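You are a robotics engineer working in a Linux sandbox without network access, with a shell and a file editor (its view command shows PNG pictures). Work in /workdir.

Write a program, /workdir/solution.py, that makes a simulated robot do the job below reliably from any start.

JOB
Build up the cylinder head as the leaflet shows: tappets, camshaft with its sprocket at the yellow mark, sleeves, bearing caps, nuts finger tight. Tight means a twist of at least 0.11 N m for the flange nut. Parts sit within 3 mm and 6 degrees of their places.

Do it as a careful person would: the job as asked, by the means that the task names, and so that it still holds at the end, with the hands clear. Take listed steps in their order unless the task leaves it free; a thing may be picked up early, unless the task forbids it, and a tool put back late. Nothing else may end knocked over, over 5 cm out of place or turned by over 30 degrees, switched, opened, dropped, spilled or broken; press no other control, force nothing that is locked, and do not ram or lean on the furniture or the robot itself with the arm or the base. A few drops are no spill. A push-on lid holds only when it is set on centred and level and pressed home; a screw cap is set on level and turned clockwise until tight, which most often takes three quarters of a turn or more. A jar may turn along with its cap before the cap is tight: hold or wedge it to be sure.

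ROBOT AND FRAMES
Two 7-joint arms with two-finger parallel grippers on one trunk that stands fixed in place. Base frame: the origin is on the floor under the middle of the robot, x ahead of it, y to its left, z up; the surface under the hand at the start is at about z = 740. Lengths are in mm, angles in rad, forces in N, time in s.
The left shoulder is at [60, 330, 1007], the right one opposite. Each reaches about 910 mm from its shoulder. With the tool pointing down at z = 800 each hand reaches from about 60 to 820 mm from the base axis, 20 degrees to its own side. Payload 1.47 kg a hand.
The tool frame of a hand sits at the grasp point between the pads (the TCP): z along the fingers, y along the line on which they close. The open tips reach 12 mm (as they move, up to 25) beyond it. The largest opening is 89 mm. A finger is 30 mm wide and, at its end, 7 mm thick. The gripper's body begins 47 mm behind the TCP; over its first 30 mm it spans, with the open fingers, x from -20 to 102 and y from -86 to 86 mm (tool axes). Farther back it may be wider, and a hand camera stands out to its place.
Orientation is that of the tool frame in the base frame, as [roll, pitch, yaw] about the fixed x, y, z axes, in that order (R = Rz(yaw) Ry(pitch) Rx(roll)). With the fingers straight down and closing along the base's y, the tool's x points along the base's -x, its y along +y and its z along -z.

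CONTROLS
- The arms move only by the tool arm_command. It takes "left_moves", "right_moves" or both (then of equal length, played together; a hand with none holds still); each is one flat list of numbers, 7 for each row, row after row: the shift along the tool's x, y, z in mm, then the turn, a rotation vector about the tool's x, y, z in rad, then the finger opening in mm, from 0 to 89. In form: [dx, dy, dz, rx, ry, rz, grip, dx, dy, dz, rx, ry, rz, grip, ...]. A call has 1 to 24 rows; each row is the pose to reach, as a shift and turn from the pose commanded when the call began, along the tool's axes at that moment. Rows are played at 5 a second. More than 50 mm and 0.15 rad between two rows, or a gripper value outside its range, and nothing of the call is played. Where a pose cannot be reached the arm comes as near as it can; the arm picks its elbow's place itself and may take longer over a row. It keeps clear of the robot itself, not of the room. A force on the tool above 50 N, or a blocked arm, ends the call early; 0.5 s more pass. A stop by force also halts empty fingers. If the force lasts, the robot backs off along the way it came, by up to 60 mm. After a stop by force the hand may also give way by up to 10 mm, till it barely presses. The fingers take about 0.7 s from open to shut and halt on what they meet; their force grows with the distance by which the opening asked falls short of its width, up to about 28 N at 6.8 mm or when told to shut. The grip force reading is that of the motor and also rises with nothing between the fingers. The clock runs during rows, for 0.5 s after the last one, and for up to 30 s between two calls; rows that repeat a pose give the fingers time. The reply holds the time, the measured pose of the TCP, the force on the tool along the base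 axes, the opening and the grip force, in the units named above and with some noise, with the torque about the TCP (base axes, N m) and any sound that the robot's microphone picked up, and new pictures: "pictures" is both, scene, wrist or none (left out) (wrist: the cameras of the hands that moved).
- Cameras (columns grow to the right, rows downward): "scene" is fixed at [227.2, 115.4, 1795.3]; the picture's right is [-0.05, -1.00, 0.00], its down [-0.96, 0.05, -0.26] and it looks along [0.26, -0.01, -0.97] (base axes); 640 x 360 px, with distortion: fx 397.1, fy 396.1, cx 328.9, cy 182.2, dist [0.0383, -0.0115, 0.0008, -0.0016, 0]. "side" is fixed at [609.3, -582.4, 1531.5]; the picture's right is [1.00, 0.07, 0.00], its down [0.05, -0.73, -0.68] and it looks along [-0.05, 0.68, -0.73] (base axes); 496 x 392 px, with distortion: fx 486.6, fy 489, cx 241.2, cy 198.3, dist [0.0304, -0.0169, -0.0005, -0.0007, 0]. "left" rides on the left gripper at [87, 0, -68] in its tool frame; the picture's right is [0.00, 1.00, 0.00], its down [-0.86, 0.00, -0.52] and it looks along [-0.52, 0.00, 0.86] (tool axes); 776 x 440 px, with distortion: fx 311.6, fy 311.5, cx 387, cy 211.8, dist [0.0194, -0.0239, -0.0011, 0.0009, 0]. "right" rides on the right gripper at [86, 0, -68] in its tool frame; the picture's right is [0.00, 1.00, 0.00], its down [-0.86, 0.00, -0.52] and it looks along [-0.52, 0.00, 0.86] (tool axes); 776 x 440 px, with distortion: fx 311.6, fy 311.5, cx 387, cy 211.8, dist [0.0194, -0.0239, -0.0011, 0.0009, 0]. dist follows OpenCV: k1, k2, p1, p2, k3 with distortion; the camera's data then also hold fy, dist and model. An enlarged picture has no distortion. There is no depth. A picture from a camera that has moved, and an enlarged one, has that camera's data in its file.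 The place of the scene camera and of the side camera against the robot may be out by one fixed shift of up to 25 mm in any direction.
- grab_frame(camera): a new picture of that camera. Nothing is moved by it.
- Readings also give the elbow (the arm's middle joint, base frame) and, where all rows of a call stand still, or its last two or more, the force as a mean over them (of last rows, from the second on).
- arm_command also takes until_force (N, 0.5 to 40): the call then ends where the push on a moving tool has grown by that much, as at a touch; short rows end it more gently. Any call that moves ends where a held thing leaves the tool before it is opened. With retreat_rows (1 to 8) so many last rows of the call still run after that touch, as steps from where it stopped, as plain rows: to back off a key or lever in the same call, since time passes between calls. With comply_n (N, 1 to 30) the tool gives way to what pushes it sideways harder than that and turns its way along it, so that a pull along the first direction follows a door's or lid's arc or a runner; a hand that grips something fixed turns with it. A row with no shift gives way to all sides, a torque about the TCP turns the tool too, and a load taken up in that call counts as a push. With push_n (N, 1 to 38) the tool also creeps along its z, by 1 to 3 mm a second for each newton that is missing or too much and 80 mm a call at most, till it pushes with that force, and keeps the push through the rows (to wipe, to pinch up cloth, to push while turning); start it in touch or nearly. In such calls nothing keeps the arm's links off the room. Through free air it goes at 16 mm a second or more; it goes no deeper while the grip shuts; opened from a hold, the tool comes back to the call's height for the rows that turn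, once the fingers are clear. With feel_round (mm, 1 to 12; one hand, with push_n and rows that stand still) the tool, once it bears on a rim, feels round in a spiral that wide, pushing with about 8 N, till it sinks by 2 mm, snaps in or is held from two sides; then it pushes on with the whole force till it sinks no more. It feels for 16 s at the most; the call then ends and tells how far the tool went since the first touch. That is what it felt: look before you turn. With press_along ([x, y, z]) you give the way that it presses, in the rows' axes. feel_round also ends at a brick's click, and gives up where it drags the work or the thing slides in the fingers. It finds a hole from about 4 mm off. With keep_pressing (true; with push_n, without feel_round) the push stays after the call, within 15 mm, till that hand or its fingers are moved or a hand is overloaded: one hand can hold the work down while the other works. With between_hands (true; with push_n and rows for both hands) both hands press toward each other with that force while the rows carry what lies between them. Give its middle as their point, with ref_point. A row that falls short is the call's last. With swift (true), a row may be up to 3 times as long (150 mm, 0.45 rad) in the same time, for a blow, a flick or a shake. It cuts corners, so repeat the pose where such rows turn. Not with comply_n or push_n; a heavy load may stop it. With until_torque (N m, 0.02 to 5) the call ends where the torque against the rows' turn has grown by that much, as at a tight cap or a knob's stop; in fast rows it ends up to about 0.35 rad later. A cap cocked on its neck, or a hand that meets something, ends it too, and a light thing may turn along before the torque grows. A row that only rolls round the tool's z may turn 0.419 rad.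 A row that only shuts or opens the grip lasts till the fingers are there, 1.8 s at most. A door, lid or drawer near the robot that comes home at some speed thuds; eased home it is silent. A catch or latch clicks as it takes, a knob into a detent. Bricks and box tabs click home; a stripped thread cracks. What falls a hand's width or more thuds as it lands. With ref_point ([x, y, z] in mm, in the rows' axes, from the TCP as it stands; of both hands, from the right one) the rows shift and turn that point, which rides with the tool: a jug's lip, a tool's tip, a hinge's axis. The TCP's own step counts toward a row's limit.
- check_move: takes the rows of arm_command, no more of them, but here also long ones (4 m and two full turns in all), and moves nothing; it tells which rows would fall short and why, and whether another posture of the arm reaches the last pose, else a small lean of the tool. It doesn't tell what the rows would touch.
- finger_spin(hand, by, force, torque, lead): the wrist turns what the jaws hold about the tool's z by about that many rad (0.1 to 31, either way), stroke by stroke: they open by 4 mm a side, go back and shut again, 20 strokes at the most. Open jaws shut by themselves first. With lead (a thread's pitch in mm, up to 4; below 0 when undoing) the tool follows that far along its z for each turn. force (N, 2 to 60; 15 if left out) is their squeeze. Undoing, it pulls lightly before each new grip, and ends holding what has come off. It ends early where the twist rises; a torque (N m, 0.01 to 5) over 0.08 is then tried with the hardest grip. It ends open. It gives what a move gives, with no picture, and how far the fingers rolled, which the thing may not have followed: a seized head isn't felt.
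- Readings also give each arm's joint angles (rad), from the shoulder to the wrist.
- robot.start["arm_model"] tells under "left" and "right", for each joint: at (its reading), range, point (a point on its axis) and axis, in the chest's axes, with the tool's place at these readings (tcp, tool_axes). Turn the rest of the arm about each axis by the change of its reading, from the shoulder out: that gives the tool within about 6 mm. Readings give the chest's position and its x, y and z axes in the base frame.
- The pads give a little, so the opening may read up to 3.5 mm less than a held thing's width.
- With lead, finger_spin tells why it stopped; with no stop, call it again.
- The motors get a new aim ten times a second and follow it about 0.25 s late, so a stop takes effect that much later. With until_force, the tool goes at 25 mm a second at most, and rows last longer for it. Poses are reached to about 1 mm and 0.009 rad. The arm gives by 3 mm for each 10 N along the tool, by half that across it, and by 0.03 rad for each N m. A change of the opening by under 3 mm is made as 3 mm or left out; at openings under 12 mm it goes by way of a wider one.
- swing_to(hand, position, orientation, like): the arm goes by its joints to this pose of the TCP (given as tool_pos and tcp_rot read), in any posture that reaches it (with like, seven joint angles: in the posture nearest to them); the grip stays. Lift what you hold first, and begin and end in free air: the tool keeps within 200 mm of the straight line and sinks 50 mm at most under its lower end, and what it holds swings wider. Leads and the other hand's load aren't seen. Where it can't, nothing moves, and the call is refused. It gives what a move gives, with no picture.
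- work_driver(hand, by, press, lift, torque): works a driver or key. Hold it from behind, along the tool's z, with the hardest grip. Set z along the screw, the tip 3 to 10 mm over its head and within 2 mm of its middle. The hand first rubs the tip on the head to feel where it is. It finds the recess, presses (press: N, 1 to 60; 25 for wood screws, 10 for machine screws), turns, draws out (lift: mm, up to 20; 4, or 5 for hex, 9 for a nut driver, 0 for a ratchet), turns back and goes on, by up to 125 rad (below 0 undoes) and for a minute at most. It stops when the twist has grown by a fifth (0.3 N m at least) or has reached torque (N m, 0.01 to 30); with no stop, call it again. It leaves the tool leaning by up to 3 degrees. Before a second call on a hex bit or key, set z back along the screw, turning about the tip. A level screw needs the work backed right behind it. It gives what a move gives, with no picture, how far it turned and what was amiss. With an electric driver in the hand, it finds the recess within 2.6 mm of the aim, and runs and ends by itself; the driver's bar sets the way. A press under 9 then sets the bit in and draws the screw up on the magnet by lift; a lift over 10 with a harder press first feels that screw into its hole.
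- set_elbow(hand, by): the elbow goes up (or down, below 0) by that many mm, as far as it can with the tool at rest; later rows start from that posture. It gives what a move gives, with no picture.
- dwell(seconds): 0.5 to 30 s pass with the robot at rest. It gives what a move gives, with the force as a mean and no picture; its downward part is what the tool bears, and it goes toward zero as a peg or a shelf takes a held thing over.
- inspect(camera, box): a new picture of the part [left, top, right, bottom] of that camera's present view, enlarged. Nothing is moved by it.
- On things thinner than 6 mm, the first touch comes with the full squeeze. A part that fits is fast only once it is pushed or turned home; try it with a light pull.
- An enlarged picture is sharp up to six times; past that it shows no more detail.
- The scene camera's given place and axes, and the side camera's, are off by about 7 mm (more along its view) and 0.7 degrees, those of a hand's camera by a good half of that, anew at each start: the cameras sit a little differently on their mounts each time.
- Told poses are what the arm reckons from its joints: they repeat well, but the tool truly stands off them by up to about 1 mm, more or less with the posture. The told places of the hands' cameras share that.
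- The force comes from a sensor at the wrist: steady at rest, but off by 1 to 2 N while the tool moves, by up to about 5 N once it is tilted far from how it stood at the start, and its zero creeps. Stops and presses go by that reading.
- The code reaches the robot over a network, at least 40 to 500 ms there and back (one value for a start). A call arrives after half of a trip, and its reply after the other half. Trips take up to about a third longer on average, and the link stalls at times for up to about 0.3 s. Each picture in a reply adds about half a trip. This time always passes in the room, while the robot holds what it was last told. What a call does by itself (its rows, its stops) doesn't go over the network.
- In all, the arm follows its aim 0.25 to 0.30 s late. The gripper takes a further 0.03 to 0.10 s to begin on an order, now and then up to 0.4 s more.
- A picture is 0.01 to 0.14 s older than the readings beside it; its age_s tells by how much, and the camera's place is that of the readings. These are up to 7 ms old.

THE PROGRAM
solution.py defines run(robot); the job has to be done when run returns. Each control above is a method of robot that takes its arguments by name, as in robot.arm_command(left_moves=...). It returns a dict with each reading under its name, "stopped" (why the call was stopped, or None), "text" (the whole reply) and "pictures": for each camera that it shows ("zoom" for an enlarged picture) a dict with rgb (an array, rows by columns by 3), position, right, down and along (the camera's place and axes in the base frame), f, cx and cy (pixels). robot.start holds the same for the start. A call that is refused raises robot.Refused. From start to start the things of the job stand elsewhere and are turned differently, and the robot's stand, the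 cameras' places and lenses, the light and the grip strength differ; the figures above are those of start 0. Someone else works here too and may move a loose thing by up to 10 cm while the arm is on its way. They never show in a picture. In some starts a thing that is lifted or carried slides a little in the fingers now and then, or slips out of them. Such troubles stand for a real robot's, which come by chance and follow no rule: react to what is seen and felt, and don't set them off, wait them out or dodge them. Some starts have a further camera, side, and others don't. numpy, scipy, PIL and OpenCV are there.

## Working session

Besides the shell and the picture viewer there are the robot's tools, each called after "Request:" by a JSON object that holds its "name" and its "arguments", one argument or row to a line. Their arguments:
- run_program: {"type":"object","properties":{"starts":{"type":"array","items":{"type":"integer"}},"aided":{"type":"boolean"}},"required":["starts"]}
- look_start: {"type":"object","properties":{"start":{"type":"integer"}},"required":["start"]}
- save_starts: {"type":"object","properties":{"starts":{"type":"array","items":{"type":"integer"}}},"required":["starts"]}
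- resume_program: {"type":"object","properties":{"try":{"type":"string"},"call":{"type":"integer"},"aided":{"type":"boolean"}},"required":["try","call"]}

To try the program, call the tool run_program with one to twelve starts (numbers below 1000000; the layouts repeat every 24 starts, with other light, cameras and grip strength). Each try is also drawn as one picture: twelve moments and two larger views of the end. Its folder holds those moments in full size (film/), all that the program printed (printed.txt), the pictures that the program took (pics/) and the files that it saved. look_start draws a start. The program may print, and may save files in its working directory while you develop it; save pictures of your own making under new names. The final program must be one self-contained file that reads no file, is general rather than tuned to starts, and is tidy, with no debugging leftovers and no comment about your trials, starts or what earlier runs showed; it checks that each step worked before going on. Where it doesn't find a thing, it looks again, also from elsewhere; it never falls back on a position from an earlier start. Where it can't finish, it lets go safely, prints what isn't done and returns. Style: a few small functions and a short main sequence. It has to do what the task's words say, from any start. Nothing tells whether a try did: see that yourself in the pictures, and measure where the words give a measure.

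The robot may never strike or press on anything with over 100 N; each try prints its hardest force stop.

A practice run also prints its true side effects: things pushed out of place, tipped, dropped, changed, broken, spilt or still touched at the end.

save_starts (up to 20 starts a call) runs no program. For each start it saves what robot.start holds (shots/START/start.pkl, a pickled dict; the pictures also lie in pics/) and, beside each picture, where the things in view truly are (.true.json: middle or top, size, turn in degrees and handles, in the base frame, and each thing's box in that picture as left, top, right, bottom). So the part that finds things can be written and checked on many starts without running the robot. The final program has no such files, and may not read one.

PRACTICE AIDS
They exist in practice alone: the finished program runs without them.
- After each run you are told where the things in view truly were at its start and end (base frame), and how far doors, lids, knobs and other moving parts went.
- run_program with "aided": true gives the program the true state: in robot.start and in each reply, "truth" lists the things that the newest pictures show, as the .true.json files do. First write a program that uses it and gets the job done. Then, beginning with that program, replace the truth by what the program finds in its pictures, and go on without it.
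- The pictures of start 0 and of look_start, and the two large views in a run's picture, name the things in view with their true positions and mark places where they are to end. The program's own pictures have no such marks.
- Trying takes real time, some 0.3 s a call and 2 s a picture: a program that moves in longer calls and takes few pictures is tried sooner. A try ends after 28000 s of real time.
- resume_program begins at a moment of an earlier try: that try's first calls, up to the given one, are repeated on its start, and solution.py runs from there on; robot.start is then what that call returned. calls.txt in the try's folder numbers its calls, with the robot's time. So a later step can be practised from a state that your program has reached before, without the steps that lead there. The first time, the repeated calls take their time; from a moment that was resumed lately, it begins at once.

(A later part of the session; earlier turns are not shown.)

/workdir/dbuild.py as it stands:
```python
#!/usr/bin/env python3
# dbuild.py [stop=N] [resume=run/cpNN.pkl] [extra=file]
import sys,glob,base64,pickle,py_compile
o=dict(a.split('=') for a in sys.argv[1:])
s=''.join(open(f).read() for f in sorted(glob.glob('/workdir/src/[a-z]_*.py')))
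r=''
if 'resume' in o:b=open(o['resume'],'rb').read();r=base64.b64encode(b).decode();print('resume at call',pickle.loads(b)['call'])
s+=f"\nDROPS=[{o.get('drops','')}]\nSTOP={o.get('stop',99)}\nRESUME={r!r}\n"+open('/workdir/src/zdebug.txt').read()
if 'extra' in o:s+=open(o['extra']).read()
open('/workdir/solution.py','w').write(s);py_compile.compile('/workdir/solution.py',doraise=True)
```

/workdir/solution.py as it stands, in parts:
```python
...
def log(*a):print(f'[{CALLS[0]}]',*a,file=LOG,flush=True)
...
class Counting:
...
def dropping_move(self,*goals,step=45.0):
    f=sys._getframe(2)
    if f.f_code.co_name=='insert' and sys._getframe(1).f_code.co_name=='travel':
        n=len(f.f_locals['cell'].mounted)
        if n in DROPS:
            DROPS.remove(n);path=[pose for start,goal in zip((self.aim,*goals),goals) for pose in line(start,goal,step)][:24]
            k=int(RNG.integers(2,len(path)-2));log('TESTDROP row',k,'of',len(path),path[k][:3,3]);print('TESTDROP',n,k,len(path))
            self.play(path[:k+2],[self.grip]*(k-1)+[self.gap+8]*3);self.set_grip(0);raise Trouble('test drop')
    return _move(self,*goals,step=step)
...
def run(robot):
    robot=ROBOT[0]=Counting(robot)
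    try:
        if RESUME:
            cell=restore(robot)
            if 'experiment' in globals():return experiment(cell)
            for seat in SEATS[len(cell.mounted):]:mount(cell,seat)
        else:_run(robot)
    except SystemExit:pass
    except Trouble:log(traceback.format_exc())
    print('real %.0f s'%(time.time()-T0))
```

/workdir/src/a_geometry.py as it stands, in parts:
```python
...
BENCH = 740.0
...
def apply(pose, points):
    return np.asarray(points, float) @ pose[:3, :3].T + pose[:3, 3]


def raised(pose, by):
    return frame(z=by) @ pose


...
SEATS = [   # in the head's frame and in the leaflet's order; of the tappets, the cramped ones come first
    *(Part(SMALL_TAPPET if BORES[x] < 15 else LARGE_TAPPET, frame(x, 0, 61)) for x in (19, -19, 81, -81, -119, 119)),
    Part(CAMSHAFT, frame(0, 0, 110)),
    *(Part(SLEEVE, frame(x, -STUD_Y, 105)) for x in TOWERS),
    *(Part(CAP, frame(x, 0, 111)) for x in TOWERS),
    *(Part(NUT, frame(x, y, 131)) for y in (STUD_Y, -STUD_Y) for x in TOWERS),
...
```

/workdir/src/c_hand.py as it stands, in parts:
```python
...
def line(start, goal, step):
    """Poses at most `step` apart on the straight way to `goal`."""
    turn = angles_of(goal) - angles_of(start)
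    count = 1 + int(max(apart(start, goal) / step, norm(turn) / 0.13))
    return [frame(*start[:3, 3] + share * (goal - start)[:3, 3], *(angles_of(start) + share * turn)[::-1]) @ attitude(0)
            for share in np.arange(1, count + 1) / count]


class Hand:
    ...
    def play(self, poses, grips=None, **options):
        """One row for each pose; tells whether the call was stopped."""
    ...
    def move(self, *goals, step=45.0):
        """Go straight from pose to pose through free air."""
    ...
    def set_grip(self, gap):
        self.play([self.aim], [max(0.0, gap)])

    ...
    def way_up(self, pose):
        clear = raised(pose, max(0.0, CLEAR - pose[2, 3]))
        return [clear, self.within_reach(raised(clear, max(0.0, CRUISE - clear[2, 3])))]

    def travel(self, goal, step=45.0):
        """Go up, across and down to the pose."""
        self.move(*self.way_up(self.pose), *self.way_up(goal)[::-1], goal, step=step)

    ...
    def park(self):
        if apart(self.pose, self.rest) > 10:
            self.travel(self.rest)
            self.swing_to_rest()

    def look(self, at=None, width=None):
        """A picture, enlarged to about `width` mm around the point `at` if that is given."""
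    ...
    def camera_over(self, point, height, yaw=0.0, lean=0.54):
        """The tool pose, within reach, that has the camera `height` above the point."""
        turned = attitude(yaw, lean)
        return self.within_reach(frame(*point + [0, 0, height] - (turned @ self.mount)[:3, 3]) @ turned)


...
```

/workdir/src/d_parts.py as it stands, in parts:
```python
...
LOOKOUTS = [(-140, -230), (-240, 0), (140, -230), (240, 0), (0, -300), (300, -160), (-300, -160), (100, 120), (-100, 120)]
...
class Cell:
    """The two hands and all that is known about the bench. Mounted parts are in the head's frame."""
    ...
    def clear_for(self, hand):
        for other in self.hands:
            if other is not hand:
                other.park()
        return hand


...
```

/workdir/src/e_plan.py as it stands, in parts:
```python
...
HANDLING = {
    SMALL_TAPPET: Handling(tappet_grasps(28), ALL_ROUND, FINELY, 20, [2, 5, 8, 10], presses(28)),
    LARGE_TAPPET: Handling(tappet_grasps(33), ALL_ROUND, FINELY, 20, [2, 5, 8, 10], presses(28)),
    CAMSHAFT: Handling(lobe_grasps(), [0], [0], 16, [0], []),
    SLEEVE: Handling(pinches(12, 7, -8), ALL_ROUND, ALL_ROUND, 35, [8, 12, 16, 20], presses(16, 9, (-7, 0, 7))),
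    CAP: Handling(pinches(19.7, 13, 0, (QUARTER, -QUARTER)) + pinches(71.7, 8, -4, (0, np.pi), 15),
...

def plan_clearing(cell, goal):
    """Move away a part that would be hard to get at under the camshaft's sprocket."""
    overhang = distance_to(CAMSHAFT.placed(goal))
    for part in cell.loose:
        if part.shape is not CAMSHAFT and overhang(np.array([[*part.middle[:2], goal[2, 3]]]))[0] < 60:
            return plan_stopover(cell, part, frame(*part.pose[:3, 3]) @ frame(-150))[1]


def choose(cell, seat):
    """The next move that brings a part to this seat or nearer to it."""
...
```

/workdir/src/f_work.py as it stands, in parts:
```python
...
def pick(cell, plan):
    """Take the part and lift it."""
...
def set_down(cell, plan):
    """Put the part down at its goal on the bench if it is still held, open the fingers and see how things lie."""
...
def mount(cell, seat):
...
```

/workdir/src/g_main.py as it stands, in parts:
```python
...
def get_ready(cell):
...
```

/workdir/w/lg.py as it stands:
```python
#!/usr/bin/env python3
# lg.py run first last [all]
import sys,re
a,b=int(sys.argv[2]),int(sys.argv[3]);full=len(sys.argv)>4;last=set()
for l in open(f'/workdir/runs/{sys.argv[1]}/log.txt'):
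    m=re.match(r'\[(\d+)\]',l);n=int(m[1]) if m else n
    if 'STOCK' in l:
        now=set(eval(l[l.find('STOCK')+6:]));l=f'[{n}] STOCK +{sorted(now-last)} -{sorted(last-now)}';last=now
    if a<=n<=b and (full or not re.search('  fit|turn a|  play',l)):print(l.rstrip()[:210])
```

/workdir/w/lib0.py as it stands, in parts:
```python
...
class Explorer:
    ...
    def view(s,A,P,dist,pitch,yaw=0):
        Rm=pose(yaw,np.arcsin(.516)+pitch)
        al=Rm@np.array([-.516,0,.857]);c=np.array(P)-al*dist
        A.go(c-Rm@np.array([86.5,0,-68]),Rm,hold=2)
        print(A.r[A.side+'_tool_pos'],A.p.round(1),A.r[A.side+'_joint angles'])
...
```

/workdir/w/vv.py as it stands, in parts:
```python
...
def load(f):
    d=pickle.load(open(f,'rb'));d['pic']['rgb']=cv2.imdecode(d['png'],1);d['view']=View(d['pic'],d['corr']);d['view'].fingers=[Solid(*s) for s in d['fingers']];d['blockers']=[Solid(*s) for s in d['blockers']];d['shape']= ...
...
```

```bash
cd /workdir && w/lg.py 028_start20 285 380 | grep -v "home\|INSERTED\|CHECKP" | awk '!/ident/ || ($(NF-1)>0.55)'; w/lg.py 028_start20 740 820 | grep -v "home\|INSERTED\|CHECKP"| awk '!/ident/ || ($(NF-1)>0.55)'; echo; w/lg.py 028_start22 445 500 all | cut -c1-170
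```

```text
[285] SEATED -0.19
[287] PICK nut left at [ 287.36 -227.08] [ -0.  -0. -48.] -> [-50.  26.] [-0. -0. -9.] drop 0 comfort 63 84 t 980
[289] STOCK +[] -[('bea', 426, 169)]
[295] TROUBLE in insert the left arm was stopped in row 16 (left hand): the held thing left the tool; the commanded pose is now the measured one
[295] SETDOWN [ 286.51 -226.47  740.  ] hand [456.3 -70.5 953.9] 0.0 [([330.0, -43.0, 754.0], 180), ([596.0, -140.0, 746.0], 0), ([389.0, -344.0, 746.0], 0), ([590.0, -220.0, 746.0], 0)]
[300] STOCK +[] -[('nut', 287, -227)]
[300] AFTER [([330.0, -43.0, 754.0], 180), ([596.0, -140.0, 746.0], 0), ([389.0, -344.0, 746.0], 0), ([590.0, -220.0, 746.0], 0)]
[302] STOCK +[] -[]
[304] STOCK +[] -[]
[308] STOCK +[] -[]
[311] STOCK +[] -[]
[315] STOCK +[] -[]
[320]     ident nut [ 404. -561.  748.] [-0.5  0.9 -0.3] 0.56 154
[324] STOCK +[('nut~-0', 403, -561)] -[]
[326] PICK nut right at [ 406.47 -566.31] [ -0.  15. -62.] -> [ 100. -206.] [-0. 15. 90.] drop 4 comfort 65 32 t 1111
[329] STOCK +[] -[]
[330] TROUBLE in pick the nut is no longer where it was
[330] SETDOWN [ 406.47 -566.31  749.23] hand [ 403.94 -559.    810.7 ] 29.3 [([330.0, -43.0, 754.0], 180), ([596.0, -140.0, 746.0], 0), ([389.0, -344.0, 746.0], 0), ([590.0, -220.0, 746.0], 0)]
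[335]     ident nut [ 289. -563.  748.] [ 1.   0.  -0.3] 0.69 133
[340] STOCK +[('nut~-0', 289, -563)] -[('nut~-0', 403, -561)]
[340] AFTER [([330.0, -43.0, 754.0], 180), ([596.0, -140.0, 746.0], 0), ([389.0, -344.0, 746.0], 0), ([590.0, -220.0, 746.0], 0)]
[342] PICK nut right at [ 283.53 -563.17] [-0. 33.  1.] -> [ 156. -197.] [  0. -57. -60.] drop 16 comfort 77 47 t 1163
[344] STOCK +[] -[]
[345] TROUBLE in pick the nut is no longer where it was
[345] SETDOWN [ 283.53 -563.17  749.23] hand [ 293.18 -563.69  811.41] 29.3 [([330.0, -43.0, 754.0], 180), ([596.0, -140.0, 746.0], 0), ([389.0, -344.0, 746.0], 0), ([590.0, -220.0, 746.0], 0)]
[351]     ident nut [ 237. -512.  748.] [ 1.   0.  -0.3] 0.56 134
[351] STOCK +[('nut~-0', 237, -512)] -[('nut~-0', 289, -563)]
[351] AFTER [([330.0, -43.0, 754.0], 180), ([596.0, -140.0, 746.0], 0), ([389.0, -344.0, 746.0], 0), ([590.0, -220.0, 746.0], 0)]
[353] PICK nut right at [ 231.65 -512.22] [-0. 33.  2.] -> [ 156. -197.] [  0. -57. -60.] drop 16 comfort 71 47 t 1202
[355] STOCK +[] -[]
[356] TROUBLE in pick the nut is no longer where it was
[356] SETDOWN [ 231.65 -512.22  749.23] hand [ 241.27 -512.38  811.36] 29.3 [([330.0, -43.0, 754.0], 180), ([596.0, -140.0, 746.0], 0), ([389.0, -344.0, 746.0], 0), ([590.0, -220.0, 746.0], 0)]
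[361] STOCK +[] -[('nut~-0', 237, -512)]
[361] AFTER [([330.0, -43.0, 754.0], 180), ([596.0, -140.0, 746.0], 0), ([389.0, -344.0, 746.0], 0), ([590.0, -220.0, 746.0], 0)]
[365] STOCK +[] -[]
[367] STOCK +[] -[]
[371] STOCK +[] -[]
[375] STOCK +[] -[]
[379] STOCK +[] -[]
[766] TIGHT? 34 [0.16 0.23 0.28 0.29 0.26] free 0.029732913992802104 12.9 14.1
[769] SEATED 0.33
[773] STOCK +[] -[('nut', 390, -344)]
[776]     ident nut [393. 106. 748.] [ 1.  -0.  -0.3] 0.77 154
[776] STOCK +[] -[]
[780] STOCK +[] -[]
[784]     ident nut [323. -37. 746.] [-0.  0. -1.] 0.76 116
[784] STOCK +[] -[]
[788] STOCK +[] -[]
[794] STOCK +[] -[]
[799]     ident nut [360. 105. 748.] [ 1.  -0.  -0.3] 0.79 154
[799] STOCK +[] -[]
[804] STOCK +[] -[]
[809] STOCK +[] -[]
[809] TROUBLE in choose no nut was found where it can be taken

[446] STOCK +[] -[]
[449]   play settle l 2 err [-0.76 -0.68  0.14] z 798.6 F [ 0.4 -0.1 -0.2] T [0.04 0.06 0.01] gap 23.5
[450]   play <genexpr> l 11 err [-0.26 -0.68  0.34] z 773.8 F [ 0.4 -0.2  0. ] T [0.05 0.08 0.01] gap 23.5
[454]   fit see_held nut d [-0.38  1.32  0.01 -0.   -0.51 -0.11] score 0.69
[454]   fit see_held nut d [-0.69  1.31  0.48  0.02 -1.6  -0.07] score 0.73
[454]   fit see_held nut d [ 0.11  0.01 -0.09  0.01 -0.1  -0.03] score 0.75
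[455]   fit see_head head d [ 0.59 -0.07 -1.23 -0.01 -0.01 -0.03] score 0.77
[457]   play settle l 2 err [-0.22 -0.44  1.73] z 916.0 F [ 0.4 -0.4 -0.3] T [0.08 0.05 0.02] gap 12.8
[458]   play <genexpr> l 5 err [ 0.08 -0.64  5.13] z 912.4 F [0.  0.  3.6] T [0.06 0.07 0.02] gap 12.8
[460]   fit see_held nut d [ 0.37 -0.    0.01  0.   -0.87  0.01] score 0.76
[460]   fit see_held nut d [-0.09 -0.01  0.54 -0.   -1.39 -0.  ] score 0.78
[460]   fit see_held nut d [-0.01 -0.    0.02 -0.   -0.04 -0.01] score 0.78
[461]   fit see_head head d [ 0.55 -0.11 -1.07 -0.01 -0.01 -0.02] score 0.75
[463]   play <genexpr> l 5 err [ 0.18 -0.64  5.47] z 912.5 F [ 0.8 -0.4  0.4] T [0.07 0.06 0.03] gap 12.8 stopped in row 5 (left hand): the force on the tool changed by a
[464] turn a 60.0 [794.64  26.74 879.2 ] [796.02  26.87 879.08] tw 0.01 [-4.2  1.6  4.9] 12.8 27.3 False
[465]   play start_thread l 2 err [-1.23  0.07  0.41] z 912.7 F [-3.6  0.6  2.1] T [ 0.07  0.11 -0.02] gap 12.8
[466]   play start_thread l 3 err [-1.13  0.07 -3.69] z 912.6 F [-2.3 -0.1 -3.3] T [ 0.04  0.09 -0.03] gap 12.8
[466] pull 5.4 [-1.13  0.07  0.31]
[467]   play start_thread l 2 err [-1.13  0.07  0.31] z 912.6 F [-3.9  0.5 -0.3] T [ 0.07  0.17 -0.02] gap 12.8
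[467] INSERTED joints [-2.69 -0.9   2.9   1.07  0.81  0.78 -1.06]
[469] turn a 60.0 [794.31  27.11 878.98] [795.63  26.92 878.66] tw 0.01 [-2.7  1.5  1.5] 13.2 27.4 False
[471] turn a 60.0 [794.18  27.38 879.  ] [795.36  27.07 878.45] tw 0.01 [-3.3  1.3  0.8] 13.2 28.0 False
[473] turn a 60.0 [793.65  27.67 878.79] [795.03  27.2  878.24] tw -0.01 [-3.1  1.2  0.9] 12.8 27.7 False
[475] turn a 60.0 [793.58  27.78 878.19] [794.72  27.32 878.03] tw -0.03 [-2.7  1.2  1.2] 13.2 27.7 False
[477] turn a 60.0 [793.22  28.23 878.17] [794.45  27.44 877.83] tw -0.01 [-3.1  0.9  1.3] 13.2 28.0 False
[479] turn a 60.0 [793.1   28.38 878.37] [794.14  27.53 877.62] tw 0.00 [-2.5  1.   1.1] 12.8 28.2 False
[481] turn a 60.0 [792.95  28.42 877.91] [793.89  27.63 877.41] tw -0.00 [-2.8  1.   1. ] 12.8 27.8 False
[483] turn a 60.0 [792.93  29.14 877.76] [793.61  27.73 877.2 ] tw -0.02 [-3.3 -0.8  1.9] 12.8 27.9 False
[485] turn a 60.0 [793.23  28.62 877.28] [793.28  27.65 876.99] tw -0.06 [ 1.7  0.8 -0.3] 13.2 27.5 False
[487] turn a 60.0 [792.86  28.88 877.79] [793.45  27.73 876.78] tw 0.03 [-2.   2.4  0.9] 12.8 27.9 False
[489] turn a 60.0 [792.62  29.23 877.07] [793.25  27.97 876.58] tw -0.01 [-2.8  0.   1.4] 13.2 28.0 False
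[491] turn a 60.0 [792.85  29.15 877.26] [792.97  27.97 876.37] tw 0.02 [-2.6  0.1  2.2] 13.2 28.2 False
[493] turn a 60.0 [793.19  30.59 880.09] [792.71  27.98 876.16] tw 0.01 [-2.8  1.7  5.1] 0.0 22.0 False
[494] TROUBLE in mount the fingers lost the nut
[495]   play move l 18 err [ 467.4 -355.  -158. ] z 962.0 F [ 0.5  0.1 -0.4] T [ 0.02  0.05 -0.01] gap 0.0 stopped in row 3 (left hand): the held thing left the tool; the
```

```bash
cd /workdir
python3 -c "
import json,glob
f=sorted(glob.glob('shots/12/pics/*.true.json'));print(f)
t=json.load(open(f[-1]));print(type(t));t=t if isinstance(t,list) else t['things']
print(t[0]);print([x['name'] for x in t])"; cat w/layouts.py; ls -la shots/12 runs/026_start0 | head -30; du -sh runs shots
```

```text
['shots/12/pics/000_left.true.json', 'shots/12/pics/000_right.true.json', 'shots/12/pics/000_scene.true.json', 'shots/12/pics/000_side.true.json']
<class 'dict'>
{'name': 'small tappet', 'centre': [550.0, 144.0, 754.0], 'size': [28.0, 28.0, 28.0], 'yaw': -160.0, 'tilt': 0, 'foot_top_z': [740.0, 768.0], 'box': [245, 282, 258, 300]}
['small tappet', 'large tappet', 'large tappet', 'small tappet', 'small tappet', 'large tappet', 'camshaft', 'dowel sleeve', 'bearing cap', 'dowel sleeve', 'bearing cap', 'flange nut', 'flange nut', 'flange nut', 'flange nut', 'plug boot']
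import json,glob,numpy as np
HC={0:(676,90),1:(682,-4),2:(689,-60),3:(619,-18),4:(705,2),5:(696,-36),6:(686,-31),7:(642,-86),8:(675,-99),9:(704,80),10:(669,-3),11:(680,29),12:(734,-41),13:(741,3),14:(551,-88),15:(719,82),16:(692,-75),17:(591,-99),18:(671,-70),19:(652,-123),20:(484,-69),21:(743,18),22:(766,-20),23:(668,-94)}
def things(s):
    out={}
    for f in sorted(glob.glob(f'shots/{s}/pics/*.true.json')):
        for t in json.load(open(f))['things']:
            out[(t['name'],tuple(t.get('centre',t.get('top',()))))]=t
    return list(out.values())
if __name__=='__main__':
    for s in range(24):
        T=things(s);row={}
        for t in T:
            c=t.get('centre')
            if c is None:continue
            row.setdefault(t['name'],[]).append((int(c[0]-HC[s][0]),int(c[1]-HC[s][1]))+((int(t['yaw']),) if t['name'] in('camshaft','bearing cap') else ()))
        print(s,HC[s],' '.join(k[0]+k.split()[-1][:2]+':'+''.join(str(x).replace(' ','') for x in v) for k,v in sorted(row.items()) if k in('small tappet','large tappet','camshaft','bearing cap','dowel sleeve','flange nut')))
    print(set(t['name'] for s in range(24) for t in things(s)))
runs/026_start0:
total 14072
drwxr-xr-x  2 agent agent     4096 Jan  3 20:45 .
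drwxr-xr-x 55 agent agent     4096 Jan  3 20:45 ..
-rw-r--r--  1 agent agent     3207 Jan  1  1970 calls.txt
-rw-r--r--  1 agent agent  1513857 Jan  1  1970 film.png
-rw-r--r--  1 agent agent     6411 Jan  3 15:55 log.txt
-rw-r--r--  1 agent agent 10304690 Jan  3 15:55 pics.pkl
-rw-r--r--  1 agent agent        0 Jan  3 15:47 printed.txt
-rw-r--r--  1 agent agent    76444 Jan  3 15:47 solution.py
-rw-r--r--  1 agent agent    75942 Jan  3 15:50 v0062_see_held.jpg
-rw-r--r--  1 agent agent   394234 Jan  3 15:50 v0062_see_held.pkl
-rw-r--r--  1 agent agent    90027 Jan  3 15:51 v0081_see_held.jpg
-rw-r--r--  1 agent agent   453216 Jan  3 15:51 v0081_see_held.pkl
-rw-r--r--  1 agent agent    72149 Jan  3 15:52 v0101_see_held.jpg
-rw-r--r--  1 agent agent   402687 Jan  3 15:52 v0101_see_held.pkl
-rw-r--r--  1 agent agent    74489 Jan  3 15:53 v0122_see_held.jpg
-rw-r--r--  1 agent agent   408694 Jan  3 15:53 v0122_see_held.pkl
-rw-r--r--  1 agent agent    78051 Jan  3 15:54 v0141_see_held.jpg
-rw-r--r--  1 agent agent   421443 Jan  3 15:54 v0141_see_held.pkl

shots/12:
total 3264
drwxr-xr-x  3 agent agent    4096 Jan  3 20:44 .
drwxr-xr-x 26 agent agent    4096 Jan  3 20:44 ..
drwxr-xr-x  2 agent agent    4096 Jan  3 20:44 pics
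-rw-r--r--  1 agent agent 3328609 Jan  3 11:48 start.pkl
663M	runs
115M	shots
```

View /workdir/runs/028_start12/film.png

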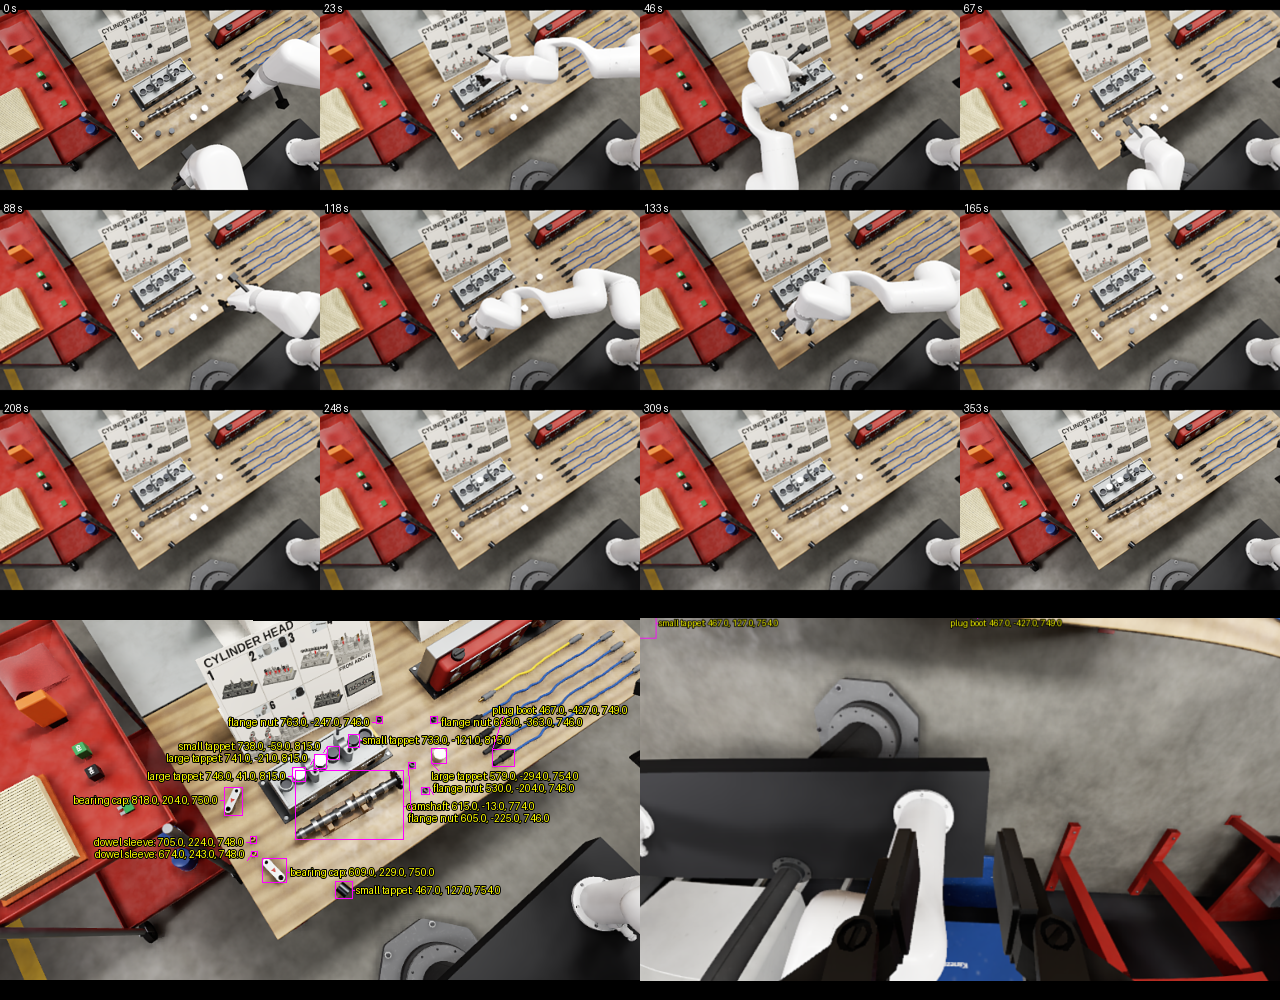

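```bash
cd /workdir && cat > w/x_drop.py <<'E'

DATA=[]
def keep(kind,hand,view,**k):
    DATA.append(dict(kind=kind,side=hand.side,pic={a:b for a,b in view.picture.items() if a!='rgb'},png=cv2.imencode('.png',view.picture['rgb'])[1],corr=view.correction,tool=hand.pose,gap=hand.gap,head=hand.head,truth=ROBOT[0].last.get('truth'),**k))
def state(cell):return dict(head=cell.head,loose=[(p.shape.name,p.pose) for p in cell.loose],mounted=[(p.shape.name,p.pose) for p in cell.mounted],rest=[(s.pose,s.half,s.radius) for s in cell.rest],free=list(cell.free_places))
PARTS=('small tappet','large tappet','dowel sleeve','bearing cap','flange nut','camshaft')
def lookouts(cell,kind,before=None):
    seen={}
    for n,(x,y) in enumerate(LOOKOUTS[:4]):
        hand=cell.clear_for(cell.hands[int(x>0)]);hand.travel(hand.camera_over(apply(cell.head,[x,y,0]),340))
        keep(kind,hand,hand.look(),n=n,state=state(cell))
        for t in DATA[-1]['truth']:
            if t['name'] in PARTS:
                key=(t['name'],tuple(t['centre']));seen[key]=t
                if before and not any(k[0]==key[0] and norm(np.subtract(k[1],key[1]))<3 for k in before) and t['centre'][2]>700:
                    t['new']=1;keep('zoom',hand,hand.look(np.array(t['centre']),380 if t['name']=='camshaft' else 130),n=n,target=t)
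    return seen
def closeups(cell,seen):
    for t in sorted(seen.values(),key=lambda t:t['centre'][1]):
        if t.get('new'):
            p=np.array(t['centre']);print('LANDED',t['name'],apply(inv(cell.head),p).round(),t['tilt'])
            hand=cell.clear_for(cell.hands[int(p[1]<0)])
            for x in(-60,60):
                hand.travel(hand.camera_over(np.r_[p[:2],BENCH]+cell.head[:3,0]*x,300));keep('close',hand,hand.look(p,380 if t['name']=='camshaft' else 130),target=t)
def drop(cell,seat):
    for _ in range(3):
        try:
            plan=choose(cell,seat);hand=plan.hand;cell.clear_for(hand).park()
        except Trouble:return
        try:pick(cell,plan);break
        except Trouble:plan.goal=plan.start;set_down(cell,plan)
    else:return
    goal=raised(plan.goal,HANDLING[seat.shape].entry+10)@inv(plan.held)
    goals=(*hand.way_up(hand.pose),*hand.way_up(goal)[::-1],goal)
    path=[p for a,b in zip((hand.aim,*goals),goals) for p in line(a,b,30.)]
    k=int(RNG.integers(2,len(path)-2));log('TESTDROP',seat.shape.name,k,len(path),apply(inv(cell.head),(path[k]@plan.held)[:3,3]))
    if k>20:hand.play(path[:k-15]);path=path[k-15:];k=15
    hand.play(path[:k+2],[hand.grip]*(k-1)+[min(89,hand.gap+9)]*3)
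    hand.set_grip(min(89,plan.grasp.width+15));hand.move(raised(hand.aim,20))
def run(robot):
    robot=ROBOT[0]=Counting(robot);cell=Cell(robot)
    try:
        get_ready(cell);before=lookouts(cell,'ref')
        if PROTO=='B':
            for seat in SEATS[:7]:mount(cell,seat)
            before=lookouts(cell,'mid')
        cell.lost=lambda:[];cell.misses=lambda s:False
        for seat in (SEATS[:6] if PROTO=='A' else SEATS[7:]):drop(cell,seat)
        seen=lookouts(cell,'now',before);closeups(cell,seen)
        if PROTO=='A':
            globals()['plan_clearing']=lambda *a:None
            drop(cell,SEATS[6]);closeups(cell,lookouts(cell,'cam',seen))
    except Trouble:log(traceback.format_exc())
    finally:pickle.dump(DATA,open('data.pkl','wb'))
    print('real %.0f s'%(time.time()-T0))
E
(cat w/x_drop.py; echo "PROTO='A'") > w/x_dropA.py; (cat w/x_drop.py; echo "PROTO='B'") > w/x_dropB.py; ./dbuild.py extra=w/x_dropA.py
```

```text
(no output)
```

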